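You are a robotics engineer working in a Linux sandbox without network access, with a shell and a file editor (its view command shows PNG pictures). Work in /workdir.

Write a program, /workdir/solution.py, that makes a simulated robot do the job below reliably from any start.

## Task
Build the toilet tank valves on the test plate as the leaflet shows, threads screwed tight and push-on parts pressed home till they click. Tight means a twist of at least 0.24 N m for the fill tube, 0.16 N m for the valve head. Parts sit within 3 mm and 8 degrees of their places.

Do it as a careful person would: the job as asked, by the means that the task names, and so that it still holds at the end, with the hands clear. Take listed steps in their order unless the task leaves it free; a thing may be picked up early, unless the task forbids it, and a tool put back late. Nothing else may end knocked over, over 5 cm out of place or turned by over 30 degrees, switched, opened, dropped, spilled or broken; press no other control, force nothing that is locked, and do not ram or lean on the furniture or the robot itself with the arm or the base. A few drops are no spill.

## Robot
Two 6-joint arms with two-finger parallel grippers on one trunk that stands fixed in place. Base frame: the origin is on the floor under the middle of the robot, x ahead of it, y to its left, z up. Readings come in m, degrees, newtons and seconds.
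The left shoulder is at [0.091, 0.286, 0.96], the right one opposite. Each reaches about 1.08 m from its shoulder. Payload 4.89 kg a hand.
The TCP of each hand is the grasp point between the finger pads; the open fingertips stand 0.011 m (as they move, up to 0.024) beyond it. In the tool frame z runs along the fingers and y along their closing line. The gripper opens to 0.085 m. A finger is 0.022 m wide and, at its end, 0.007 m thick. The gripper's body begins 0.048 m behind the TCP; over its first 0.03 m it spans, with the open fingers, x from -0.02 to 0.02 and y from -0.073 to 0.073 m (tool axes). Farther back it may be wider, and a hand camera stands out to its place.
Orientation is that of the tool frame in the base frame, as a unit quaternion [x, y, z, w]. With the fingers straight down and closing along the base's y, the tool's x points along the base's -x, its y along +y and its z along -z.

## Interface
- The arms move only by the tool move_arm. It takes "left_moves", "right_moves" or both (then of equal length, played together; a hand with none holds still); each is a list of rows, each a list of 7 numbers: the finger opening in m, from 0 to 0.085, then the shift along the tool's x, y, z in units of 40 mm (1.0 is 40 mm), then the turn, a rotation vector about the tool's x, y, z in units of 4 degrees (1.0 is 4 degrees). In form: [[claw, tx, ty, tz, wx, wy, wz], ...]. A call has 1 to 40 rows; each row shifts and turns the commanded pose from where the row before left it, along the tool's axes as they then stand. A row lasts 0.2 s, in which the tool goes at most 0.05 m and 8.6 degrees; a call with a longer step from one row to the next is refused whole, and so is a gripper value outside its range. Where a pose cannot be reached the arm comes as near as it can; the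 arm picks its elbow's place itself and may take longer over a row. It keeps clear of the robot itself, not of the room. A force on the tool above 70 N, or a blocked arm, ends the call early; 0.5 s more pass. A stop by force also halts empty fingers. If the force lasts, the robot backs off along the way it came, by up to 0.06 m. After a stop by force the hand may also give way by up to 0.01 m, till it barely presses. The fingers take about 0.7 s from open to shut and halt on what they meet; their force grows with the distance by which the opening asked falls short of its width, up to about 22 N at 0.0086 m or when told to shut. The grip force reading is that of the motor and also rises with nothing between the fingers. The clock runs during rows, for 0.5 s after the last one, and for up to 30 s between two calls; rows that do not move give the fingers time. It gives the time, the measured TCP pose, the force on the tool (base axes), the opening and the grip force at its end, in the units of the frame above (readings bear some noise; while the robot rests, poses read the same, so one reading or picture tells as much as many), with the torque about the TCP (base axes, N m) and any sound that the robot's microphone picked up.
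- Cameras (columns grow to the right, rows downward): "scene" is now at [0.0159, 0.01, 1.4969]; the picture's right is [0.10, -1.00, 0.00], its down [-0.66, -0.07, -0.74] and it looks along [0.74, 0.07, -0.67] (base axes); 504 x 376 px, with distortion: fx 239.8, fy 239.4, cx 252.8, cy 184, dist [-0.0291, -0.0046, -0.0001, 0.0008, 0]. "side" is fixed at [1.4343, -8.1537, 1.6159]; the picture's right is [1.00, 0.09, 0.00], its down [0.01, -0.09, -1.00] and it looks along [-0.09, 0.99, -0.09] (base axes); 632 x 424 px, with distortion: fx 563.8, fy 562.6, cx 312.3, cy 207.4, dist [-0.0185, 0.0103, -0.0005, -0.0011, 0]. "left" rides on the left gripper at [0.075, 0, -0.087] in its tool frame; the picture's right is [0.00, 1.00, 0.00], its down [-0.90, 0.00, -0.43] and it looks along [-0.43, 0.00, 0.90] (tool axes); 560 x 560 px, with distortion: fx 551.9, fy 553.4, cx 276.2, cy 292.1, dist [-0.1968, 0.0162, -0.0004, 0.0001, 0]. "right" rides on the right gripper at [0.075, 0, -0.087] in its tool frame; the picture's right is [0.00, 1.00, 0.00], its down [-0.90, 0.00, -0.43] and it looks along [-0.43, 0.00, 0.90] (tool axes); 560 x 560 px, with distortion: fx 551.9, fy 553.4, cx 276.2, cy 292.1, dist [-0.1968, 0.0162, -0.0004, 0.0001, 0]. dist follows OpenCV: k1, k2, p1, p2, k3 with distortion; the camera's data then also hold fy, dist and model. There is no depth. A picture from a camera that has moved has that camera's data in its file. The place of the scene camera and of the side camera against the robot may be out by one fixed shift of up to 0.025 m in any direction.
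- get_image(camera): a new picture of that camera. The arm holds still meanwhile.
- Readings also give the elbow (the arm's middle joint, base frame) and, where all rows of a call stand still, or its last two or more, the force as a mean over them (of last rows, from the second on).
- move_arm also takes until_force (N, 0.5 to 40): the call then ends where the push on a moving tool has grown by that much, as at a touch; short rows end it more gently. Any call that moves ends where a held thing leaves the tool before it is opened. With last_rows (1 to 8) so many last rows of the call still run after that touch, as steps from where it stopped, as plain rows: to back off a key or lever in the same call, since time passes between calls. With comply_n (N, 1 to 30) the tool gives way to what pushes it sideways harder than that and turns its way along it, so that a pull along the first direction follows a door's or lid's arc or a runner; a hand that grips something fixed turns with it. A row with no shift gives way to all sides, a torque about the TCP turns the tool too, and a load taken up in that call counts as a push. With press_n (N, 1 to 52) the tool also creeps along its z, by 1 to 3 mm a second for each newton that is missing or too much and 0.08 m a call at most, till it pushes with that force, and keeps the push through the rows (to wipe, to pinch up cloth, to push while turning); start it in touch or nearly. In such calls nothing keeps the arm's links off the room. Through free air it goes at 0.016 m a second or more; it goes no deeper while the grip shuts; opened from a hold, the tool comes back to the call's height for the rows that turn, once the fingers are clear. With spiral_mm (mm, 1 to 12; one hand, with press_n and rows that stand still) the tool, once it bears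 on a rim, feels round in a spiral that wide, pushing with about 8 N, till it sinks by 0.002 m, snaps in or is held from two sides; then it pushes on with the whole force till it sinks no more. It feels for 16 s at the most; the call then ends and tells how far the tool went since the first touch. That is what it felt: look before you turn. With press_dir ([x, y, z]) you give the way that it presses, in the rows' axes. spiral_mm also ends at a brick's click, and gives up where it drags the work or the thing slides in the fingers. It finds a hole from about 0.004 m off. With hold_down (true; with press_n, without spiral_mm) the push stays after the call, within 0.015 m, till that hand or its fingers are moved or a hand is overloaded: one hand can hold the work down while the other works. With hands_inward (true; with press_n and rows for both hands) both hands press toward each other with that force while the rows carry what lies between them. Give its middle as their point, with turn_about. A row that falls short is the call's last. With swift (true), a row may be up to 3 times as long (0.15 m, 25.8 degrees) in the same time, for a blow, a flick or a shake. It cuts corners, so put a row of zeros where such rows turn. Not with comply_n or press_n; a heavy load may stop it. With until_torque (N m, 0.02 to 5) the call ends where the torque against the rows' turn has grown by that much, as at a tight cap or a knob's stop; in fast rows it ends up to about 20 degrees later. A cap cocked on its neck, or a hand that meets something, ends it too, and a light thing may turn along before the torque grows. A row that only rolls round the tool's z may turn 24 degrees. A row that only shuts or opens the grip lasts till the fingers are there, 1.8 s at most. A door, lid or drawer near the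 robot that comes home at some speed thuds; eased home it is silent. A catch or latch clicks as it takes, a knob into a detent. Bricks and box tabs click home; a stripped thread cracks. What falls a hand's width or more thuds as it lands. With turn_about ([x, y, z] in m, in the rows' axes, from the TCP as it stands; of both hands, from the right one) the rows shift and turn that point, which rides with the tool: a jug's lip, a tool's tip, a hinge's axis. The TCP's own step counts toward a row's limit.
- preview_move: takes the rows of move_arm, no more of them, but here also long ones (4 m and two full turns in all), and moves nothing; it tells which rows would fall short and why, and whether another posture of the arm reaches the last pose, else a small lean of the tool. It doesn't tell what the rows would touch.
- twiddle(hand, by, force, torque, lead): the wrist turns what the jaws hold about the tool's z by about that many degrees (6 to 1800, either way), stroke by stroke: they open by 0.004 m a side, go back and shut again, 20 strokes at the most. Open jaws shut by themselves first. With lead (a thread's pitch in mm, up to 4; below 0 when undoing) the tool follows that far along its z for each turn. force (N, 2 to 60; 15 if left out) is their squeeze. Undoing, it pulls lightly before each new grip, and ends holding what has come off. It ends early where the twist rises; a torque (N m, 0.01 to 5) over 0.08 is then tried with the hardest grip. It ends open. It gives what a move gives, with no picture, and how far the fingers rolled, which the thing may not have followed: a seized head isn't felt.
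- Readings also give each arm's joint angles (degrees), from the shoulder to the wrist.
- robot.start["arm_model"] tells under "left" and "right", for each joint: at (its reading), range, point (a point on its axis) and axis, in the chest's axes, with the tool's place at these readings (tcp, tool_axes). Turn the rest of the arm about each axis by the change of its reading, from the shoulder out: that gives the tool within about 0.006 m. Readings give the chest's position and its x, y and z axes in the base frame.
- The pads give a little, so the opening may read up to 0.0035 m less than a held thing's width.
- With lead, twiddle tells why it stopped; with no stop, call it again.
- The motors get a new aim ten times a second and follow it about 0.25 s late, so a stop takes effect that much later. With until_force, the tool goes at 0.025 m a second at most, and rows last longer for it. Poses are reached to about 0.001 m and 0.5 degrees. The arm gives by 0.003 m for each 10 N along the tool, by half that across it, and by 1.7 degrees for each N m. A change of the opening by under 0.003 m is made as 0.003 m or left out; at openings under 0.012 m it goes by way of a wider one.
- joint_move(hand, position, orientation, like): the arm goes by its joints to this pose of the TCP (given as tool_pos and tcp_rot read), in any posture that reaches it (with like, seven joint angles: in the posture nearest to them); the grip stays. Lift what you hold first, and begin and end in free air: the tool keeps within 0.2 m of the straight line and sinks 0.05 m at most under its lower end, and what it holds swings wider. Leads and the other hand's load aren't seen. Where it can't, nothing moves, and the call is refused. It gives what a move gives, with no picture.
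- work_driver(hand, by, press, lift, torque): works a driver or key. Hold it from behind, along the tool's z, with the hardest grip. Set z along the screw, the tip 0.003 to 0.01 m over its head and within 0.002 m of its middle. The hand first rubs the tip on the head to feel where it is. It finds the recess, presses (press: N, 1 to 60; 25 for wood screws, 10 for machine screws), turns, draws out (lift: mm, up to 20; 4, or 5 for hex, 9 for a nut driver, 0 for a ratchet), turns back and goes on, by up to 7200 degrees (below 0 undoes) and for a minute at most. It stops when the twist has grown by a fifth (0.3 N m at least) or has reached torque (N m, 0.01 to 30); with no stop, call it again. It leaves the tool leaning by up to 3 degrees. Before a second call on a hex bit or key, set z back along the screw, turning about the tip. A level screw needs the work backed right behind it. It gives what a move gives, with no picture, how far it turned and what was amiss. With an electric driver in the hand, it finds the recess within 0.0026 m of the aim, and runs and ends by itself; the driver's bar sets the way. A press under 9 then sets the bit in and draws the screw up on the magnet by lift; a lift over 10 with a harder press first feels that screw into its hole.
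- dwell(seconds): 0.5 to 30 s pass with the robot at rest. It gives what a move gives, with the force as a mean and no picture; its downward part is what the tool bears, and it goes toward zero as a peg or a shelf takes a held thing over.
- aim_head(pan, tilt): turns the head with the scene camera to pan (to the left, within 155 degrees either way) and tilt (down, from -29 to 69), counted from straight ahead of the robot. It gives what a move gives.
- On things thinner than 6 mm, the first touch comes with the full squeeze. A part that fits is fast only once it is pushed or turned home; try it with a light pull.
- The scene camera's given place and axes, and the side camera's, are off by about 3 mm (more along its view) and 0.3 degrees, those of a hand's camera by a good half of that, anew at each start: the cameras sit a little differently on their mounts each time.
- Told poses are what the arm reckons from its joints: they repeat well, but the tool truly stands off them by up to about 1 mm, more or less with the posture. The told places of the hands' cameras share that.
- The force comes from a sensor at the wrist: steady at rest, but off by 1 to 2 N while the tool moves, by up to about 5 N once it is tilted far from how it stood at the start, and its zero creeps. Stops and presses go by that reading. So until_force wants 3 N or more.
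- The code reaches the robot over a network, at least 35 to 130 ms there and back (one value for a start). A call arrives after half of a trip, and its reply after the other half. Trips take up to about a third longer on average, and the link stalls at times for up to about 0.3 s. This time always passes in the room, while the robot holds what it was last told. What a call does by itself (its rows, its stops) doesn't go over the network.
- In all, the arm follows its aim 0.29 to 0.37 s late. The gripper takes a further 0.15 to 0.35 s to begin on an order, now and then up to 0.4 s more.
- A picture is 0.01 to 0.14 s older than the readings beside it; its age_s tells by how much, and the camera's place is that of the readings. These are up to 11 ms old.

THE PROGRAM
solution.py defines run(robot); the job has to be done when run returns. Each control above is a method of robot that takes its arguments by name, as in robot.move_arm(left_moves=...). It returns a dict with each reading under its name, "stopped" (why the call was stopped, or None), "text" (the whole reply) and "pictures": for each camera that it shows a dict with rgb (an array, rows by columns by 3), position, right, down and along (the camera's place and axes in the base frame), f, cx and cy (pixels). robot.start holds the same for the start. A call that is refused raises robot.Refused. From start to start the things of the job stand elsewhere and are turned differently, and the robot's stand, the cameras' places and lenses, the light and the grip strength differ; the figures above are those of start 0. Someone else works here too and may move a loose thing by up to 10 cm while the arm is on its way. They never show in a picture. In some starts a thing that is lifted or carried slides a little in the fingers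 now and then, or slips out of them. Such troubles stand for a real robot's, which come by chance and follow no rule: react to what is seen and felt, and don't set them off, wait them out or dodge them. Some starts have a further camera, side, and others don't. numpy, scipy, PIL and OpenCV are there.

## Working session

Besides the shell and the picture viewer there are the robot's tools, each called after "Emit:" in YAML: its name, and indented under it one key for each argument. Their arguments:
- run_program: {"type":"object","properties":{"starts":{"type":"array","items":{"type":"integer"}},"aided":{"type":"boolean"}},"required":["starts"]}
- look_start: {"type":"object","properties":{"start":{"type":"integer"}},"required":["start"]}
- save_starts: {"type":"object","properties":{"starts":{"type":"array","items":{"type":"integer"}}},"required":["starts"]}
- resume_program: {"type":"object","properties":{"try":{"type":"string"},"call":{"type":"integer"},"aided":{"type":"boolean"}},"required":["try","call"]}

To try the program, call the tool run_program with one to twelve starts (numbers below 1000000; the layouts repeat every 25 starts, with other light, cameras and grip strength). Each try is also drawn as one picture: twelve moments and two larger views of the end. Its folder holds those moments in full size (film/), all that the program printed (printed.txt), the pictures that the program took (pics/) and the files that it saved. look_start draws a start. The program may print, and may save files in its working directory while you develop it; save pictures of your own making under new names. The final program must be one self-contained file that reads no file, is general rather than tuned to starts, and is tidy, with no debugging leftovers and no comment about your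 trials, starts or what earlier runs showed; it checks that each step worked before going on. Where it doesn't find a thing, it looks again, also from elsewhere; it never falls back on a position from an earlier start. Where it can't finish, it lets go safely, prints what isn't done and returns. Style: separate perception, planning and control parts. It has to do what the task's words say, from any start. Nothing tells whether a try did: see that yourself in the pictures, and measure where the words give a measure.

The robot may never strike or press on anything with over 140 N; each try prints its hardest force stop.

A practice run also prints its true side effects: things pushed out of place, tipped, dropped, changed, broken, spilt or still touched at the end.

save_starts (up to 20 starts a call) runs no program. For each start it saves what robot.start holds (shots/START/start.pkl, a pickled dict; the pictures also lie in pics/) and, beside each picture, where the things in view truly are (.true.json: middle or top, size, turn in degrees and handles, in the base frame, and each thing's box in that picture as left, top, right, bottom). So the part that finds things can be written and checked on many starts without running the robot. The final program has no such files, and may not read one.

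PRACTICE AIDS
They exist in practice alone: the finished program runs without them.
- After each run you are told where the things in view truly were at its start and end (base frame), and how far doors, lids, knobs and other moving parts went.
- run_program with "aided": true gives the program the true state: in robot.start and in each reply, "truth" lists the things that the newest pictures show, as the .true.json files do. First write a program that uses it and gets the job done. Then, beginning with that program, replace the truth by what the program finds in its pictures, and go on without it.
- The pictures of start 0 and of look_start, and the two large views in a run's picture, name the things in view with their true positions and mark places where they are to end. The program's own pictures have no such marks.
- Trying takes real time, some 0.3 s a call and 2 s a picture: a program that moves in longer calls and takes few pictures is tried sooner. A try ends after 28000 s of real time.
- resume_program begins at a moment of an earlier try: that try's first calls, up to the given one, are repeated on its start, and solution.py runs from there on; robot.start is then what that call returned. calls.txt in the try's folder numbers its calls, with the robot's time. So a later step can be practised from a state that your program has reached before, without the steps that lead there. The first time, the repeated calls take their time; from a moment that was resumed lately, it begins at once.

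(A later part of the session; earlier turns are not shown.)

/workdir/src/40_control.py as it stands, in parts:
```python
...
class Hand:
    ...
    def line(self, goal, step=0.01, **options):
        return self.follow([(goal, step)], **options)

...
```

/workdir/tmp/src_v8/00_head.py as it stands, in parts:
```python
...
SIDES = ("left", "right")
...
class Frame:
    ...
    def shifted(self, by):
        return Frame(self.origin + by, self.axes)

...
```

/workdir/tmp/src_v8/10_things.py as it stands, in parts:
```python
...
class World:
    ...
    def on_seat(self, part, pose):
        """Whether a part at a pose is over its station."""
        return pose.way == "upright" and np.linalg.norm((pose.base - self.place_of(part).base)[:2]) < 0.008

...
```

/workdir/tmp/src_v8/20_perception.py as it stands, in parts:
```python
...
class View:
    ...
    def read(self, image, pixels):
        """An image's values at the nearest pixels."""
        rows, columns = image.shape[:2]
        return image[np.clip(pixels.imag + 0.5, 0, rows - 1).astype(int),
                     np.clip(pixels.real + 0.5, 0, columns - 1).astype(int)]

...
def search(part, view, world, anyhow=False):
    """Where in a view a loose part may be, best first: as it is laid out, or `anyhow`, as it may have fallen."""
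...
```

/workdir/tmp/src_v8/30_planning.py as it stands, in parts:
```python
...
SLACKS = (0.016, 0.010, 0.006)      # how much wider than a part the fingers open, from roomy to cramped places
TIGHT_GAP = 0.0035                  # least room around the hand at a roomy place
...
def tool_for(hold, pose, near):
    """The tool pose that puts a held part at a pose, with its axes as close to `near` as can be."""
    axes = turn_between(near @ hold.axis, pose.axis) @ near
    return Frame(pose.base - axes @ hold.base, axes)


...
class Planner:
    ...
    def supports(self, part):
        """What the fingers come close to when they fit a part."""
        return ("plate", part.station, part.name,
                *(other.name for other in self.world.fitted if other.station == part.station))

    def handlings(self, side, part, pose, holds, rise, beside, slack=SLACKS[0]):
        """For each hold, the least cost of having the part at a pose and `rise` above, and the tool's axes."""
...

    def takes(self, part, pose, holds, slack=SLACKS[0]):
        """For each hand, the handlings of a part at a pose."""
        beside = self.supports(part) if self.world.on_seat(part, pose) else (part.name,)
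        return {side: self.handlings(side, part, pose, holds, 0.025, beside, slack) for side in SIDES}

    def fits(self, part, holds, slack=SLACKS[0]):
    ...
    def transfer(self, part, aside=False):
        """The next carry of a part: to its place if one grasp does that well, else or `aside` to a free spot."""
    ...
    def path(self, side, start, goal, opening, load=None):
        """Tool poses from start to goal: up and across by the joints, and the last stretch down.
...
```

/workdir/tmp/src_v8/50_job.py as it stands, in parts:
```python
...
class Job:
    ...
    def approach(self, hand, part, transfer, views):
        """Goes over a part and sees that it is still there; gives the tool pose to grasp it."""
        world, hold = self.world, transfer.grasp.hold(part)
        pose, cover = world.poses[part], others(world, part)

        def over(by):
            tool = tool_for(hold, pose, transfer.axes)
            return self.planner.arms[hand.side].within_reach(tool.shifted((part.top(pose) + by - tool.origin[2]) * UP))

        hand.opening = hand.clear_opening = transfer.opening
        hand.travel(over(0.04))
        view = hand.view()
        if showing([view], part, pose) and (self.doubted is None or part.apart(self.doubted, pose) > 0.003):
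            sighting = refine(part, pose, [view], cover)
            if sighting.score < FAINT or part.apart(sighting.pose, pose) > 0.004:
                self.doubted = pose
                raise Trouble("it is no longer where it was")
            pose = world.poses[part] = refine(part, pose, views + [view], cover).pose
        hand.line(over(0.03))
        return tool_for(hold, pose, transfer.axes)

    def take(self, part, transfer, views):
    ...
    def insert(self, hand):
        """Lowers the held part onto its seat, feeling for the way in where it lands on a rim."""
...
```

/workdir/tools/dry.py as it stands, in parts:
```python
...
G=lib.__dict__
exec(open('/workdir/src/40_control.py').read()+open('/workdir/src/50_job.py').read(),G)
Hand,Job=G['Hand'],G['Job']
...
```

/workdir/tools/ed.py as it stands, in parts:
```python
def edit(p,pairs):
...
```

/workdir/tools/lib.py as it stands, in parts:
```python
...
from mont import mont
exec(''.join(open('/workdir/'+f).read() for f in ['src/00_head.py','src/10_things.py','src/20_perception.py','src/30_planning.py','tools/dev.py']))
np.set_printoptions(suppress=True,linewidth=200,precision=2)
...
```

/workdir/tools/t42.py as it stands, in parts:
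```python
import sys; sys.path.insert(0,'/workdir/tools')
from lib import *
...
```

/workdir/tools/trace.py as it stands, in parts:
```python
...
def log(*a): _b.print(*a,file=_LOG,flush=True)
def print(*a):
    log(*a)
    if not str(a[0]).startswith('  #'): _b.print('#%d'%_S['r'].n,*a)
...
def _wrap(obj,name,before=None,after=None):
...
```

```bash
cd /workdir && grep -l "way down" runs/0[23]*/printed.txt | tr '\n' ' '; grep -h " take " runs/03[0-5]*/log.txt | awk '{for(i=1;i<=NF;i++) if($i=="open") print $(i+1)}' | sort -n | uniq -c | tr '\n' ';'; python - <<'EOF'
import sys; sys.path.insert(0,'/workdir/tools')
from ed import edit
edit('src/30_planning.py',[
('''    def takes(self, part, pose, holds, slack=SLACKS[0]):
        """For each hand, the handlings of a part at a pose."""
        beside = self.supports(part) if self.world.on_seat(part, pose) else (part.name,)
        return {side: self.handlings(side, part, pose, holds, 0.025, beside, slack) for side in SIDES}
''','''    def close_by(self, part, pose):
        """What the fingers come close to when they take a part at a pose."""
        return self.supports(part) if self.world.on_seat(part, pose) else (part.name,)

    def takes(self, part, pose, holds, slack=SLACKS[0]):
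        """For each hand, the handlings of a part at a pose."""
        return {side: self.handlings(side, part, pose, holds, 0.025, self.close_by(part, pose), slack)
                for side in SIDES}

    def eased(self, part, transfer, tool):
        """The tool pose of a grasp; in a cramped place it is set off along the closing line, to the roomier side."""
        shifts = np.array([0, -0.5, 0.5, -1, 1, -1.5, 1.5])[:, None] / 1000 * tool.axes[:, 1]
        room = self.room(transfer.side, tool.origin + shifts, np.tile(tool.axes, (len(shifts), 1, 1)),
                         transfer.opening, ("bench", *self.close_by(part, self.world.poses[part])))[1]
        return tool.shifted(shifts[(np.minimum(room, TIGHT_GAP) - np.linalg.norm(shifts, axis=1) / 2).argmax()])
''')])
edit('src/50_job.py',[
('''        def over(by):
            tool = tool_for(hold, pose, transfer.axes)
            return self''','''        def grasping():
            return self.planner.eased(part, transfer, tool_for(hold, pose, transfer.axes))

        def over(by):
            tool = grasping()
            return self'''),
('''        hand.line(over(0.03))
        return tool_for(hold, pose, transfer.axes)
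''','''        hand.line(over(0.03))
        return grasping()
''')])
EOF
cat >> tools/trace.py <<'EOF'
def _eased(r,pl,p,t,tool):
    d=np.linalg.norm(r.origin-tool.origin)
    if d>1e-5: log('EASED',p.name,'%.1f'%(d*1e3),[round(float(pl.room(t.side,x.origin[None],x.axes[None],t.opening,('bench',*pl.close_by(p,pl.world.poses[p])))[1][0])*1e3,1) for x in (tool,r)])
_wrap(Planner,'eased',None,_eased)
EOF
tools/build.sh; awk 'length>120' src/*.py
```

```text
runs/034_start207/printed.txt      49 30;      3 33;     55 40;    119 43;     50 44;     53 57;     50 60;     52 62;     52 71;     51 72;     51 74;2189 solution.py
```

Emit:
run_program:
  starts: [232,257,282,186,187,188]

```text
start 232: the program ran to its end; ended at 849 s after 295 calls; force stops 0; side effects: none; picture: runs/036_start232/film.png
truly, at the start (base frame, m): shank gasket middle [0.693, 0.348, 0.745], turned -128.0 degrees; float cup middle [0.706, 0.226, 0.764], turned -90.0 degrees; valve seal middle [0.945, 0.053, 0.746], turned 126.0 degrees; flush seal middle [0.778, -0.307, 0.745], turned -28.0 degrees; flush canister middle [0.916, -0.054, 0.782], turned 174.0 degrees; fill tube middle [0.821, 0.105, 0.756], turned -91.0 degrees; valve head middle [0.652, -0.053, 0.753], turned -50.0 degrees; valve cap middle [0.685, 0.035, 0.751], turned -62.0 degrees; guide post middle [0.87, 0.25, 0.81], turned -90.0 degrees; stop knob middle [0.918, -0.353, 0.749], turned -75.0 degrees; overflow tube middle [0.87, 0.18, 0.808], turned -90.0 degrees
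truly, at the end (base frame, m): shank gasket middle [0.819, 0.026, 0.771], turned -152.0 degrees; float cup middle [0.82, 0.024, 0.812], turned -108.0 degrees; flush seal middle [0.819, -0.085, 0.777], turned -5.0 degrees; flush canister middle [0.82, -0.085, 0.825], turned -168.0 degrees; fill tube middle [0.82, 0.025, 0.843], turned -21.0 degrees; valve head middle [0.82, 0.025, 0.912], turned -35.0 degrees; valve cap middle [0.82, 0.025, 0.928], turned -55.0 degrees; guide post middle [0.82, -0.085, 0.835], turned -102.0 degrees; stop knob middle [0.82, -0.085, 0.895], turned -58.0 degrees; overflow tube middle [0.82, -0.17, 0.832], turned -114.0 degrees
#147 valve seal: it is no longer where it was
#295 END 849s

start 257: the program ran to its end; ended at 874 s after 300 calls; force stops 0; side effects: none; picture: runs/036_start257/film.png
truly, at the start (base frame, m): shank gasket middle [0.693, 0.348, 0.745], turned -128.0 degrees; float cup middle [0.706, 0.226, 0.764], turned -90.0 degrees; valve seal middle [0.945, 0.052, 0.746], turned 126.0 degrees; flush seal middle [0.778, -0.307, 0.745], turned -28.0 degrees; flush canister middle [0.916, -0.055, 0.782], turned 174.0 degrees; fill tube middle [0.821, 0.104, 0.756], turned -91.0 degrees; valve head middle [0.652, -0.054, 0.753], turned -50.0 degrees; valve cap middle [0.685, 0.035, 0.751], turned -62.0 degrees; guide post middle [0.87, 0.25, 0.81], turned -90.0 degrees; stop knob middle [0.918, -0.353, 0.749], turned -75.0 degrees; overflow tube middle [0.87, 0.18, 0.808], turned -90.0 degrees
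truly, at the end (base frame, m): shank gasket middle [0.82, 0.025, 0.771], turned -154.0 degrees; float cup middle [0.819, 0.025, 0.812], turned -108.0 degrees; valve seal middle [0.821, 0.025, 0.927], turned 126.0 degrees; flush seal middle [0.819, -0.085, 0.777], turned -5.0 degrees; flush canister middle [0.82, -0.085, 0.825], turned -168.0 degrees; fill tube middle [0.82, 0.025, 0.843], turned -39.0 degrees; valve head middle [0.82, 0.025, 0.912], turned -34.0 degrees; valve cap middle [0.82, 0.025, 0.928], turned -56.0 degrees; guide post middle [0.82, -0.085, 0.835], turned -102.0 degrees; stop knob middle [0.82, -0.085, 0.895], turned -57.0 degrees; overflow tube middle [0.82, -0.17, 0.832], turned -115.0 degrees
#300 END 874s

start 282: the program ran to its end; ended at 857 s after 292 calls; force stops 0; side effects: none; picture: runs/036_start282/film.png
truly, at the start (base frame, m): shank gasket middle [0.693, 0.348, 0.745], turned -128.0 degrees; float cup middle [0.706, 0.226, 0.764], turned -90.0 degrees; valve seal middle [0.945, 0.053, 0.746], turned 126.0 degrees; flush seal middle [0.778, -0.307, 0.745], turned -28.0 degrees; flush canister middle [0.916, -0.054, 0.782], turned 174.0 degrees; fill tube middle [0.821, 0.105, 0.756], turned -91.0 degrees; valve head middle [0.652, -0.053, 0.753], turned -50.0 degrees; valve cap middle [0.685, 0.035, 0.751], turned -62.0 degrees; guide post middle [0.87, 0.25, 0.81], turned -90.0 degrees; stop knob middle [0.918, -0.353, 0.749], turned -75.0 degrees; overflow tube middle [0.87, 0.18, 0.808], turned -90.0 degrees
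truly, at the end (base frame, m): shank gasket middle [0.82, 0.026, 0.771], turned -152.0 degrees; float cup middle [0.82, 0.026, 0.812], turned -106.0 degrees; valve seal middle [0.82, 0.026, 0.927], turned 131.0 degrees; flush seal middle [0.819, -0.084, 0.777], turned -12.0 degrees; flush canister middle [0.82, -0.085, 0.825], turned -168.0 degrees; fill tube middle [0.82, 0.025, 0.843], turned -20.0 degrees; valve head middle [0.82, 0.025, 0.912], turned -34.0 degrees; valve cap middle [0.82, 0.025, 0.928], turned -55.0 degrees; guide post middle [0.82, -0.085, 0.835], turned -102.0 degrees; stop knob middle [0.82, -0.085, 0.895], turned -57.0 degrees; overflow tube middle [0.82, -0.17, 0.832], turned -114.0 degrees
#292 END 857s

start 186: the program ran to its end; ended at 883 s after 289 calls; force stops 0; side effects: none; picture: runs/036_start186/film.png
truly, at the start (base frame, m): shank gasket middle [0.733, 0.101, 0.745], turned -117.0 degrees; float cup middle [0.996, 0.022, 0.764], turned 42.0 degrees; valve seal middle [0.824, 0.092, 0.746], turned -112.0 degrees; flush seal middle [0.747, -0.036, 0.745], turned 59.0 degrees; flush canister middle [0.946, -0.365, 0.782], turned 38.0 degrees; fill tube middle [0.723, 0.203, 0.756], turned -168.0 degrees; valve head middle [0.732, 0.351, 0.753], turned -100.0 degrees; valve cap middle [0.849, 0.279, 0.751], turned -159.0 degrees; guide post middle [0.92, 0.2, 0.81], turned -90.0 degrees; stop knob middle [0.879, -0.506, 0.749], turned -168.0 degrees; overflow tube middle [0.92, 0.13, 0.808], turned -90.0 degrees
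truly, at the end (base frame, m): shank gasket middle [0.87, -0.026, 0.771], turned -129.0 degrees; float cup middle [0.87, -0.024, 0.812], turned 39.0 degrees; flush seal middle [0.869, -0.135, 0.777], turned 59.0 degrees; flush canister middle [0.87, -0.135, 0.825], turned 57.0 degrees; fill tube middle [0.87, -0.025, 0.843], turned -97.0 degrees; valve head middle [0.87, -0.025, 0.912], turned -125.0 degrees; valve cap middle [0.87, -0.025, 0.928], turned 177.0 degrees; stop knob middle [0.87, -0.135, 0.895], turned -139.0 degrees; overflow tube middle [0.87, -0.22, 0.832], turned -109.0 degrees
#289 END 883s

start 187: the program ran to its end; ended at 798 s after 276 calls; force stops 0; side effects: none; picture: runs/036_start187/film.png
truly, at the start (base frame, m): shank gasket middle [0.949, 0.099, 0.745], turned 80.0 degrees; float cup middle [0.792, 0.276, 0.764], turned 150.0 degrees; valve seal middle [0.964, 0.434, 0.746], turned 114.0 degrees; flush seal middle [0.677, -0.144, 0.745], turned 175.0 degrees; flush canister middle [0.865, -0.326, 0.782], turned -176.0 degrees; fill tube middle [0.67, 0.277, 0.756], turned -137.0 degrees; valve head middle [0.728, 0.167, 0.753], turned 86.0 degrees; valve cap middle [0.725, 0.402, 0.751], turned -124.0 degrees; guide post middle [0.87, 0.3, 0.81], turned -90.0 degrees; stop knob middle [0.759, -0.335, 0.749], turned 67.0 degrees; overflow tube middle [0.87, 0.23, 0.808], turned -90.0 degrees
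truly, at the end (base frame, m): shank gasket middle [0.82, 0.076, 0.771], turned 74.0 degrees; float cup middle [0.82, 0.074, 0.812], turned 135.0 degrees; valve seal middle [0.82, 0.075, 0.927], turned 83.0 degrees; flush seal middle [0.819, -0.035, 0.777], turned -173.0 degrees; flush canister middle [0.82, -0.034, 0.825], turned -159.0 degrees; fill tube middle [0.82, 0.075, 0.843], turned -83.0 degrees; valve head middle [0.82, 0.075, 0.912], turned 83.0 degrees; valve cap middle [0.82, 0.075, 0.928], turned -164.0 degrees; guide post middle [0.82, -0.035, 0.835], turned -154.0 degrees; stop knob middle [0.82, -0.035, 0.895], turned 91.0 degrees; overflow tube middle [0.82, -0.12, 0.832], turned -120.0 degrees
#276 END 798s

start 188: the program ran to its end; ended at 761 s after 271 calls; force stops 0; side effects: none; picture: runs/036_start188/film.png
truly, at the start (base frame, m): shank gasket middle [0.724, 0.044, 0.745], turned 51.0 degrees; float cup middle [0.647, -0.174, 0.764], turned -61.0 degrees; valve seal middle [0.992, -0.154, 0.746], turned 156.0 degrees; flush seal middle [0.668, -0.38, 0.745], turned -48.0 degrees; flush canister middle [0.856, -0.569, 0.782], turned -105.0 degrees; fill tube middle [0.658, -0.063, 0.756], turned 0.0 degrees; valve head middle [0.726, 0.287, 0.753], turned 70.0 degrees; valve cap middle [0.733, 0.143, 0.751], turned -128.0 degrees; guide post middle [0.87, 0.15, 0.81], turned -90.0 degrees; stop knob middle [0.721, -0.272, 0.749], turned -36.0 degrees; overflow tube middle [0.87, 0.08, 0.808], turned -90.0 degrees
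truly, at the end (base frame, m): shank gasket middle [0.819, -0.075, 0.771], turned 46.0 degrees; float cup middle [0.821, -0.074, 0.812], turned -53.0 degrees; flush seal middle [0.819, -0.185, 0.777], turned -24.0 degrees; flush canister middle [0.82, -0.185, 0.825], turned -81.0 degrees; fill tube middle [0.82, -0.075, 0.843], turned -174.0 degrees; valve head middle [0.82, -0.075, 0.912], turned 51.0 degrees; valve cap middle [0.82, -0.075, 0.928], turned -140.0 degrees; guide post middle [0.82, -0.185, 0.835], turned -112.0 degrees; stop knob middle [0.82, -0.185, 0.895], turned -46.0 degrees; overflow tube middle [0.82, -0.27, 0.832], turned -114.0 degrees
#271 END 761s
```

```bash
cd /workdir && grep -h -A3 "EASED" runs/036_*/log.txt | cut -c1-150 | head -40; grep -h CHART runs/03[0-6]*/log.txt | sort | uniq -c; python tools/slips.py 2>/dev/null | tail -5
```

```text
EASED fill tube 1.5 [1.4, 2.9]
  #58 194s l 3 {'until_force': 8} [0.8254, 0.1054, 0.8172] F [0.4, -1.0, 0.1] Tz 0.01 w 0.0332 0.1  
EASED fill tube 1.5 [1.0, 2.5]
EASED fill tube 1.5 [1.0, 2.5]
  #61 198s l 9 {'until_force': 6} [0.8256, 0.1057, 0.7737] F [0.4, -0.9, 0.5] Tz 0.01 w 0.0332 0.1  
  #63 202s l 7 {'until_force': 12} [0.8254, 0.1055, 0.8039] F [0.5, -0.6, -0.8] Tz -0.01 w 0.0265 35.2  
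 held 0.85 moved [ 0.  -0.3 -0. ] 0.0 
--
EASED fill tube 1.5 [1.4, 2.9]
  #68 225s l 3 {'until_force': 8} [0.8262, 0.1077, 0.8184] F [0.4, 0.9, 0.8] Tz 0.02 w 0.0326 0.1  
EASED fill tube 1.5 [1.1, 2.6]
EASED fill tube 1.5 [1.1, 2.6]
  #71 229s l 9 {'until_force': 6} [0.8262, 0.1076, 0.7745] F [0.6, 0.9, 1.6] Tz 0.03 w 0.0326 0.1  
  #73 233s l 7 {'until_force': 12} [0.8258, 0.1067, 0.8049] F [0.7, 1.3, -0.2] Tz 0.0 w 0.0262 39.6  
 held 0.81 moved [-0.1  0.4 -0.1] 0.0 
--
EASED fill tube 1.5 [2.0, 3.5]
  #60 203s l 3 {'until_force': 8} [0.8257, 0.1078, 0.8174] F [0.1, -0.8, -0.1] Tz -0.03 w 0.0331 0.1  
EASED fill tube 1.5 [1.9, 3.4]
EASED fill tube 1.5 [1.9, 3.4]
  #63 207s l 9 {'until_force': 6} [0.826, 0.1078, 0.7744] F [0.3, 0.0, 0.1] Tz -0.01 w 0.0331 0.0  
  #65 211s l 7 {'until_force': 12} [0.826, 0.1079, 0.8045] F [0.5, -0.7, -0.7] Tz -0.04 w 0.0264 39.7  
 held 0.76 moved [-0.2  0.2 -0. ] 0.0 
      1 CHART missing fill tube
      2 CHART missing overflow tube
      1 CHART missing valve head
032_start84 flush canister at [ 80. -27.] h 162 went 88 to [ 123. -104.  -26.] az 100
033_start182 valve cap at [-136.  104.] h 29 went 1 to [-135.  104.  -26.] az 100
033_start183 valve cap at [-147.  352.] h 59 went 61 to [-160.  411.  -26.] az 100
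033_start183 stop knob at [  51. -100.] h 123 went 181 to [ 169. -237.  -13.] az 1
033_start184 flush seal at [-24. -18.] h 68 went 101 to [-86. -98. -26.] az 100
```

```bash
cd /workdir && rm -rf tmp/src_v9 && cp -r src tmp/src_v9 && cat > tools/sum.py <<'EOF'
import sys,glob,re
import numpy as np
# anomalies in dev logs
for f in sorted(glob.glob('/workdir/runs/%s/log.txt'%sys.argv[1])):
    L=open(f).read(); out=[]
    if L.count('heard: snap')!=4: out.append('snaps %d'%L.count('heard: snap'))
    if L.count('rose to the torque')!=2: out.append('torques')
    part=None
    for l in L.split('\n'):
        m=re.match(r'== find (.*) #(\d+)',l)
        if m: part=m[1]+m[2]
        m=re.match(r' held (\S+) moved \[(.*?)\] (\S+)',l)
        if m and (np.linalg.norm(np.array(m[2].split(),float))>7 or float(m[1])<(0.38 if 'gasket' in part else 0.5)): out.append('%s held %s %s %s'%(part,m[1],m[2],m[3]))
        m=re.match(r' found (\d) views score (\S+)',l)
        if m and float(m[2])<0.6: out.append('%s found %s'%(part,m[2]))
        m=re.match(r' seated (\S+) \[(.*?)\]',l)
        if m and 0.0<float(m[1])<0.5: out.append('%s seated %s %s'%(part,m[1],m[2]))
        if l.startswith(('EASED','PUSH')): out.append(l[:24])
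        if 'heard:' in l and 'snap' not in l: out.append(part+' '+re.search(r'heard: [^\']*',l)[0])
    sp=re.findall(r'SPIRAL (\w+ \w+)',L)
    many=[p for p in set(sp) if sp.count(p)>1]
    if many: out.append('spirals '+str([(p,sp.count(p)) for p in many]))
    if out: print(f.split('/')[-2],out)
EOF
python tools/sum.py '03[3-6]*'
```

```text
033_start182 ['fill tube70 held 0.74  7.9  0.2 12.1 6.1']
033_start183 ['guide post322 held 0.85  0.6 -0.2 27.7 0.2']
033_start184 ["spirals [('float cup', 2)]"]
033_start185 ["spirals [('shank gasket', 2)]"]
033_start95 ['fill tube75 held 0.70 6.  0.  5.2 3.6']
035_start207 ['valve seal154 held 0.43 -0.3  0.  -0.2 0.0']
036_start232 ['EASED fill tube 1.5 [1.4', 'EASED fill tube 1.5 [1.0', 'EASED fill tube 1.5 [1.0']
036_start257 ['EASED fill tube 1.5 [1.4', 'EASED fill tube 1.5 [1.1', 'EASED fill tube 1.5 [1.1', "spirals [('shank gasket', 3), ('float cup', 2)]"]
036_start282 ['EASED fill tube 1.5 [2.0', 'EASED fill tube 1.5 [1.9', 'EASED fill tube 1.5 [1.9']
```

Emit:
run_program:
  starts: [212,213,214,215,216,217,218,219,220,221,222,223]

```text
start 212: the program ran to its end; ended at 795 s after 273 calls; force stops 0; side effects: none; picture: runs/037_start212/film.png
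truly, at the start (base frame, m): shank gasket middle [0.949, 0.099, 0.745], turned 80.0 degrees; float cup middle [0.792, 0.276, 0.764], turned 150.0 degrees; valve seal middle [0.964, 0.434, 0.746], turned 114.0 degrees; flush seal middle [0.677, -0.144, 0.745], turned 175.0 degrees; flush canister middle [0.865, -0.326, 0.782], turned -176.0 degrees; fill tube middle [0.67, 0.277, 0.756], turned -137.0 degrees; valve head middle [0.728, 0.167, 0.753], turned 86.0 degrees; valve cap middle [0.725, 0.402, 0.751], turned -124.0 degrees; guide post middle [0.87, 0.3, 0.81], turned -90.0 degrees; stop knob middle [0.759, -0.335, 0.749], turned 67.0 degrees; overflow tube middle [0.87, 0.23, 0.808], turned -90.0 degrees
truly, at the end (base frame, m): shank gasket middle [0.82, 0.075, 0.771], turned 72.0 degrees; float cup middle [0.821, 0.075, 0.812], turned 139.0 degrees; valve seal middle [0.82, 0.074, 0.927], turned 84.0 degrees; flush seal middle [0.82, -0.035, 0.777], turned -172.0 degrees; flush canister middle [0.82, -0.035, 0.825], turned -158.0 degrees; fill tube middle [0.82, 0.075, 0.843], turned 154.0 degrees; valve head middle [0.82, 0.075, 0.912], turned 87.0 degrees; valve cap middle [0.82, 0.075, 0.928], turned -154.0 degrees; guide post middle [0.82, -0.035, 0.835], turned -60.0 degrees; stop knob middle [0.82, -0.035, 0.895], turned 91.0 degrees; overflow tube middle [0.82, -0.12, 0.832], turned -114.0 degrees
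#273 END 795s

start 213: the program ran to its end; ended at 805 s after 277 calls; force stops 0; side effects: none; picture: runs/037_start213/film.png
truly, at the start (base frame, m): shank gasket middle [0.724, 0.045, 0.745], turned 51.0 degrees; float cup middle [0.647, -0.174, 0.764], turned -61.0 degrees; flush seal middle [0.668, -0.379, 0.745], turned -48.0 degrees; flush canister middle [0.856, -0.569, 0.782], turned -105.0 degrees; fill tube middle [0.658, -0.063, 0.756], turned 0.0 degrees; valve head middle [0.726, 0.288, 0.753], turned 70.0 degrees; valve cap middle [0.733, 0.143, 0.751], turned -128.0 degrees; guide post middle [0.87, 0.15, 0.81], turned -90.0 degrees; stop knob middle [0.721, -0.272, 0.749], turned -36.0 degrees; overflow tube middle [0.87, 0.08, 0.808], turned -90.0 degrees
truly, at the end (base frame, m): shank gasket middle [0.82, -0.076, 0.771], turned 46.0 degrees; float cup middle [0.821, -0.075, 0.812], turned -53.0 degrees; flush seal middle [0.821, -0.186, 0.777], turned -18.0 degrees; flush canister middle [0.821, -0.185, 0.825], turned -82.0 degrees; fill tube middle [0.82, -0.075, 0.843], turned -175.0 degrees; valve head middle [0.82, -0.075, 0.912], turned 50.0 degrees; valve cap middle [0.82, -0.075, 0.928], turned -140.0 degrees; guide post middle [0.82, -0.185, 0.835], turned -121.0 degrees; stop knob middle [0.82, -0.185, 0.895], turned -30.0 degrees; overflow tube middle [0.82, -0.27, 0.832], turned -115.0 degrees
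#277 END 805s

start 214: the program ran to its end; ended at 845 s after 291 calls; force stops 0; side effects: none; picture: runs/037_start214/film.png
truly, at the start (base frame, m): shank gasket middle [0.664, -0.024, 0.745], turned 120.0 degrees; float cup middle [0.941, 0.086, 0.764], turned 157.0 degrees; valve seal middle [0.717, -0.123, 0.746], turned -124.0 degrees; flush seal middle [0.672, -0.336, 0.745], turned 130.0 degrees; flush canister middle [0.935, -0.412, 0.782], turned 81.0 degrees; fill tube middle [0.654, 0.179, 0.756], turned 101.0 degrees; valve head middle [0.776, 0.17, 0.753], turned 131.0 degrees; valve cap middle [0.781, 0.3, 0.751], turned 48.0 degrees; guide post middle [0.87, 0.25, 0.81], turned -90.0 degrees; stop knob middle [0.844, -0.302, 0.749], turned -31.0 degrees; overflow tube middle [0.87, 0.18, 0.808], turned -90.0 degrees
truly, at the end (base frame, m): shank gasket middle [0.82, 0.025, 0.771], turned 116.0 degrees; float cup middle [0.819, 0.025, 0.812], turned 103.0 degrees; valve seal middle [0.82, 0.025, 0.927], turned -112.0 degrees; flush seal middle [0.82, -0.085, 0.777], turned 154.0 degrees; flush canister middle [0.82, -0.085, 0.825], turned 99.0 degrees; fill tube middle [0.82, 0.025, 0.843], turned 148.0 degrees; valve head middle [0.82, 0.025, 0.912], turned 127.0 degrees; valve cap middle [0.82, 0.025, 0.928], turned 30.0 degrees; guide post middle [0.82, -0.085, 0.835], turned -108.0 degrees; stop knob middle [0.82, -0.085, 0.895], turned -15.0 degrees; overflow tube middle [0.82, -0.17, 0.832], turned -114.0 degrees
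#42 shank gasket: it is no longer where it was
#263 PUSH from top stop knob
#291 END 846s

start 215: the program ran to its end; ended at 786 s after 275 calls; force stops 0; side effects: none; picture: runs/037_start215/film.png
truly, at the start (base frame, m): shank gasket middle [0.952, -0.063, 0.745], turned 63.0 degrees; float cup middle [0.678, 0.178, 0.764], turned -166.0 degrees; valve seal middle [0.933, 0.065, 0.746], turned -60.0 degrees; flush seal middle [0.706, -0.25, 0.745], turned -139.0 degrees; flush canister middle [0.915, -0.307, 0.782], turned -1.0 degrees; fill tube middle [0.716, 0.393, 0.756], turned -149.0 degrees; valve head middle [0.816, 0.41, 0.753], turned 4.0 degrees; valve cap middle [0.761, 0.262, 0.751], turned -6.0 degrees; guide post middle [0.87, 0.25, 0.81], turned -90.0 degrees; stop knob middle [0.781, -0.332, 0.749], turned 110.0 degrees; overflow tube middle [0.87, 0.18, 0.808], turned -90.0 degrees
truly, at the end (base frame, m): float cup middle [0.82, 0.024, 0.812], turned -176.0 degrees; flush seal middle [0.819, -0.085, 0.777], turned -123.0 degrees; flush canister middle [0.82, -0.084, 0.825], turned 10.0 degrees; fill tube middle [0.82, 0.025, 0.843], turned 53.0 degrees; valve head middle [0.82, 0.025, 0.912], turned -20.0 degrees; valve cap middle [0.82, 0.025, 0.928], turned -23.0 degrees; guide post middle [0.82, -0.085, 0.835], turned -114.0 degrees; stop knob middle [0.82, -0.085, 0.895], turned 136.0 degrees; overflow tube middle [0.82, -0.17, 0.832], turned -115.0 degrees
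#275 END 786s

start 216: the program ran to its end; ended at 862 s after 308 calls; force stops 0; side effects: none; picture: runs/037_start216/film.png
truly, at the start (base frame, m): shank gasket middle [0.783, 0.386, 0.745], turned 32.0 degrees; float cup middle [0.646, -0.06, 0.764], turned -164.0 degrees; valve seal middle [0.614, 0.007, 0.746], turned 45.0 degrees; flush seal middle [0.95, -0.367, 0.745], turned 88.0 degrees; flush canister middle [0.696, -0.203, 0.782], turned 66.0 degrees; fill tube middle [0.749, 0.136, 0.756], turned -169.0 degrees; valve head middle [0.769, 0.238, 0.753], turned -159.0 degrees; valve cap middle [0.677, 0.405, 0.751], turned -53.0 degrees; guide post middle [0.87, 0.2, 0.81], turned -90.0 degrees; stop knob middle [0.658, -0.305, 0.749], turned -108.0 degrees; overflow tube middle [0.87, 0.13, 0.808], turned -90.0 degrees
truly, at the end (base frame, m): float cup middle [0.82, -0.024, 0.812], turned -165.0 degrees; flush seal middle [0.82, -0.136, 0.777], turned 117.0 degrees; flush canister middle [0.821, -0.135, 0.825], turned 72.0 degrees; fill tube middle [0.82, -0.025, 0.843], turned -87.0 degrees; valve head middle [0.82, -0.025, 0.912], turned -171.0 degrees; valve cap middle [0.82, -0.025, 0.928], turned -88.0 degrees; guide post middle [0.82, -0.135, 0.835], turned -126.0 degrees; stop knob middle [0.82, -0.135, 0.895], turned -96.0 degrees; overflow tube middle [0.82, -0.22, 0.832], turned -120.0 degrees
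#141 valve seal: it left the fingers
#158 valve seal: it left the fingers
#308 END 862s

start 217: the program ran to its end; ended at 779 s after 273 calls; force stops 0; side effects: none; picture: runs/037_start217/film.png
truly, at the start (base frame, m): shank gasket middle [0.736, -0.159, 0.745], turned -157.0 degrees; float cup middle [0.674, 0.042, 0.764], turned -144.0 degrees; valve seal middle [0.683, 0.233, 0.746], turned 69.0 degrees; flush seal middle [0.831, -0.345, 0.745], turned 18.0 degrees; flush canister middle [0.93, -0.251, 0.782], turned 34.0 degrees; fill tube middle [0.861, 0.389, 0.756], turned 82.0 degrees; valve head middle [0.64, 0.375, 0.753], turned -95.0 degrees; valve cap middle [0.661, 0.132, 0.751], turned 33.0 degrees; guide post middle [0.87, 0.25, 0.81], turned -90.0 degrees; stop knob middle [0.635, -0.359, 0.749], turned 47.0 degrees; overflow tube middle [0.87, 0.18, 0.808], turned -90.0 degrees
truly, at the end (base frame, m): shank gasket middle [0.82, 0.025, 0.771], turned -139.0 degrees; float cup middle [0.819, 0.025, 0.812], turned -145.0 degrees; valve seal middle [0.82, 0.026, 0.927], turned 60.0 degrees; flush seal middle [0.819, -0.085, 0.777], turned 48.0 degrees; flush canister middle [0.82, -0.085, 0.825], turned 45.0 degrees; fill tube middle [0.82, 0.025, 0.843], turned 119.0 degrees; valve head middle [0.82, 0.025, 0.912], turned -112.0 degrees; valve cap middle [0.82, 0.025, 0.928], turned 27.0 degrees; guide post middle [0.82, -0.085, 0.835], turned -102.0 degrees; stop knob middle [0.82, -0.085, 0.895], turned 65.0 degrees; overflow tube middle [0.82, -0.17, 0.832], turned -114.0 degrees
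#273 END 779s

start 218: the program ran to its end; ended at 989 s after 347 calls; force stops 0; side effects: none; picture: runs/037_start218/film.png
truly, at the start (base frame, m): shank gasket middle [0.759, 0.123, 0.745], turned -111.0 degrees; float cup middle [0.93, -0.089, 0.764], turned -18.0 degrees; valve seal middle [0.687, 0.117, 0.746], turned 145.0 degrees; flush canister middle [0.934, -0.204, 0.782], turned -27.0 degrees; fill tube middle [0.898, 0.005, 0.756], turned -97.0 degrees; valve head middle [0.761, 0.327, 0.753], turned 17.0 degrees; valve cap middle [0.688, -0.12, 0.751], turned 87.0 degrees; guide post middle [0.87, 0.15, 0.81], turned -90.0 degrees; stop knob middle [0.645, -0.255, 0.749], turned 159.0 degrees; overflow tube middle [0.87, 0.08, 0.808], turned -90.0 degrees
truly, at the end (base frame, m): shank gasket middle [0.82, -0.075, 0.771], turned -127.0 degrees; float cup middle [0.821, -0.075, 0.812], turned -24.0 degrees; flush seal middle [0.82, -0.185, 0.777], turned 31.0 degrees; flush canister middle [0.821, -0.185, 0.825], turned -32.0 degrees; fill tube middle [0.82, -0.075, 0.843], turned -44.0 degrees; valve head middle [0.82, -0.075, 0.912], turned -9.0 degrees; valve cap middle [0.82, -0.075, 0.928], turned 93.0 degrees; guide post middle [0.82, -0.185, 0.835], turned -120.0 degrees
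#116 float cup: it left the fingers
#282 stop knob: it left the fingers
#347 END 989s

start 219: the program ran to its end; ended at 879 s after 300 calls; force stops 0; side effects: none; picture: runs/037_start219/film.png
truly, at the start (base frame, m): shank gasket middle [0.655, -0.097, 0.745], turned 4.0 degrees; float cup middle [0.655, 0.055, 0.764], turned -75.0 degrees; flush seal middle [0.662, -0.271, 0.745], turned -17.0 degrees; flush canister middle [0.994, -0.19, 0.782], turned -140.0 degrees; fill tube middle [0.915, 0.255, 0.76], turned -44.0 degrees; valve head middle [0.711, 0.292, 0.753], turned 165.0 degrees; valve cap middle [0.765, 0.137, 0.751], turned -107.0 degrees; guide post middle [0.87, 0.2, 0.81], turned -90.0 degrees; stop knob middle [0.8, -0.338, 0.749], turned -112.0 degrees; overflow tube middle [0.87, 0.13, 0.808], turned -90.0 degrees
truly, at the end (base frame, m): shank gasket middle [0.819, -0.025, 0.771], turned 4.0 degrees; float cup middle [0.82, -0.025, 0.812], turned -91.0 degrees; flush seal middle [0.82, -0.135, 0.777], turned -12.0 degrees; flush canister middle [0.82, -0.135, 0.825], turned -134.0 degrees; fill tube middle [0.82, -0.025, 0.843], turned 85.0 degrees; valve head middle [0.82, -0.025, 0.912], turned 143.0 degrees; valve cap middle [0.82, -0.025, 0.928], turned -119.0 degrees; guide post middle [0.82, -0.135, 0.835], turned -118.0 degrees; stop knob middle [0.82, -0.135, 0.895], turned -94.0 degrees; overflow tube middle [0.82, -0.22, 0.832], turned -120.0 degrees
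#191 flush seal: it is no longer where it was
#300 END 878s

start 220: the program ran to its end; ended at 1156 s after 423 calls; force stops 0; side effects: none; picture: runs/037_start220/film.png
truly, at the start (base frame, m): shank gasket middle [0.692, -0.184, 0.745], turned 121.0 degrees; float cup middle [0.775, 0.25, 0.764], turned -41.0 degrees; valve seal middle [0.646, 0.103, 0.746], turned 11.0 degrees; flush seal middle [0.71, -0.012, 0.745], turned -52.0 degrees; flush canister middle [0.641, -0.53, 0.782], turned 74.0 degrees; fill tube middle [0.959, 0.069, 0.756], turned -57.0 degrees; valve head middle [0.74, 0.138, 0.753], turned 153.0 degrees; valve cap middle [0.806, 0.345, 0.751], turned 83.0 degrees; guide post middle [0.87, 0.2, 0.81], turned -90.0 degrees; stop knob middle [0.822, -0.485, 0.749], turned 150.0 degrees; overflow tube middle [0.87, 0.13, 0.808], turned -90.0 degrees
truly, at the end (base frame, m): shank gasket middle [0.82, -0.025, 0.771], turned 134.0 degrees; float cup middle [0.82, -0.025, 0.812], turned -58.0 degrees; flush seal middle [0.82, -0.135, 0.777], turned -63.0 degrees; flush canister middle [0.82, -0.135, 0.825], turned 110.0 degrees; fill tube middle [0.82, -0.025, 0.843], turned 50.0 degrees; valve head middle [0.82, -0.025, 0.912], turned 147.0 degrees; valve cap middle [0.82, -0.025, 0.928], turned 53.0 degrees; guide post middle [0.82, -0.135, 0.835], turned -126.0 degrees; stop knob middle [0.82, -0.135, 0.895], turned -58.0 degrees; overflow tube middle [0.82, -0.22, 0.832], turned -110.0 degrees
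#84 fill tube: it left the fingers
#186 valve cap: it is no longer where it was
#283 stop knob: it left the fingers
#319 stop knob: the right hand met something: stopped in row 2 (right hand): the force on the tool changed by as much as was asked; the commanded pose now lies on the row's line, as far along as the tool got
#378 overflow tube: it left the fingers
#396 overflow tube: it left the fingers
#423 END 1156s

start 221: the program ran to its end; ended at 843 s after 296 calls; force stops 0; side effects: none; picture: runs/037_start221/film.png
truly, at the start (base frame, m): shank gasket middle [0.765, 0.043, 0.745], turned -76.0 degrees; float cup middle [0.673, 0.25, 0.764], turned 10.0 degrees; valve seal middle [0.869, 0.39, 0.746], turned 42.0 degrees; flush seal middle [0.772, -0.327, 0.745], turned 135.0 degrees; flush canister middle [1.018, -0.361, 0.782], turned 112.0 degrees; fill tube middle [0.865, 0.113, 0.756], turned -7.0 degrees; valve head middle [0.804, 0.29, 0.753], turned -29.0 degrees; valve cap middle [0.639, -0.076, 0.751], turned -57.0 degrees; guide post middle [0.92, 0.25, 0.81], turned -90.0 degrees; stop knob middle [0.711, -0.086, 0.749], turned -130.0 degrees; overflow tube middle [0.92, 0.18, 0.808], turned -90.0 degrees
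truly, at the end (base frame, m): shank gasket middle [0.87, 0.026, 0.771], turned -87.0 degrees; float cup middle [0.869, 0.024, 0.812], turned -7.0 degrees; valve seal middle [0.87, 0.026, 0.927], turned 41.0 degrees; flush seal middle [0.869, -0.086, 0.777], turned 165.0 degrees; flush canister middle [0.87, -0.086, 0.825], turned 130.0 degrees; fill tube middle [0.87, 0.025, 0.843], turned 142.0 degrees; valve head middle [0.87, 0.025, 0.912], turned -43.0 degrees; valve cap middle [0.87, 0.025, 0.928], turned -45.0 degrees; guide post middle [0.87, -0.085, 0.835], turned -90.0 degrees; stop knob middle [0.87, -0.085, 0.895], turned -137.0 degrees; overflow tube middle [0.87, -0.17, 0.832], turned -126.0 degrees
#104 float cup: it is no longer where it was
#296 END 843s

start 222: the program ran to its end; ended at 813 s after 290 calls; force stops 0; side effects: none; picture: runs/037_start222/film.png
truly, at the start (base frame, m): shank gasket middle [0.638, -0.057, 0.745], turned -84.0 degrees; float cup middle [1.036, 0.176, 0.764], turned -174.0 degrees; valve seal middle [0.633, 0.006, 0.746], turned -34.0 degrees; flush seal middle [0.727, -0.072, 0.745], turned 100.0 degrees; flush canister middle [0.84, -0.308, 0.782], turned 34.0 degrees; fill tube middle [0.73, 0.337, 0.756], turned -148.0 degrees; valve head middle [0.716, 0.111, 0.753], turned 148.0 degrees; valve cap middle [0.716, 0.211, 0.751], turned 15.0 degrees; guide post middle [0.87, 0.25, 0.81], turned -90.0 degrees; stop knob middle [0.918, -0.138, 0.749], turned 144.0 degrees; overflow tube middle [0.87, 0.18, 0.808], turned -90.0 degrees
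truly, at the end (base frame, m): shank gasket middle [0.821, 0.025, 0.771], turned -76.0 degrees; float cup middle [0.819, 0.025, 0.812], turned -147.0 degrees; flush seal middle [0.82, -0.086, 0.777], turned 113.0 degrees; flush canister middle [0.82, -0.085, 0.825], turned 51.0 degrees; fill tube middle [0.82, 0.025, 0.843], turned 152.0 degrees; valve head middle [0.82, 0.025, 0.912], turned 146.0 degrees; valve cap middle [0.82, 0.025, 0.928], turned 10.0 degrees; guide post middle [0.82, -0.085, 0.835], turned -108.0 degrees; stop knob middle [0.82, -0.085, 0.895], turned 142.0 degrees; overflow tube middle [0.82, -0.17, 0.832], turned -114.0 degrees
#157 valve cap: it is no longer where it was
#290 END 813s

start 223: the program ran to its end; ended at 837 s after 283 calls; force stops 0; side effects: none; picture: runs/037_start223/film.png
truly, at the start (base frame, m): shank gasket middle [0.952, -0.067, 0.745], turned 0.0 degrees; float cup middle [0.7, -0.242, 0.764], turned -159.0 degrees; valve seal middle [0.729, 0.193, 0.746], turned 111.0 degrees; flush seal middle [0.683, -0.454, 0.745], turned -166.0 degrees; flush canister middle [0.804, -0.418, 0.782], turned -90.0 degrees; fill tube middle [0.683, 0.069, 0.756], turned -101.0 degrees; valve head middle [0.766, 0.032, 0.753], turned 99.0 degrees; valve cap middle [0.664, -0.058, 0.751], turned 145.0 degrees; guide post middle [0.87, 0.15, 0.81], turned -90.0 degrees; stop knob middle [0.681, -0.381, 0.749], turned 91.0 degrees; overflow tube middle [0.87, 0.08, 0.808], turned -90.0 degrees; leaflet middle [1.085, -0.319, 0.873], turned -93.0 degrees
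truly, at the end (base frame, m): shank gasket middle [0.819, -0.075, 0.771], turned 0.0 degrees; float cup middle [0.821, -0.074, 0.812], turned -151.0 degrees; valve seal middle [0.82, -0.074, 0.927], turned 94.0 degrees; flush seal middle [0.82, -0.184, 0.777], turned -118.0 degrees; flush canister middle [0.82, -0.184, 0.825], turned -74.0 degrees; fill tube middle [0.82, -0.075, 0.843], turned 146.0 degrees; valve head middle [0.82, -0.075, 0.912], turned 137.0 degrees; valve cap middle [0.82, -0.075, 0.928], turned 144.0 degrees; guide post middle [0.82, -0.185, 0.835], turned -120.0 degrees; stop knob middle [0.82, -0.185, 0.895], turned 102.0 degrees; overflow tube middle [0.82, -0.27, 0.832], turned -114.0 degrees
#283 END 837s
```

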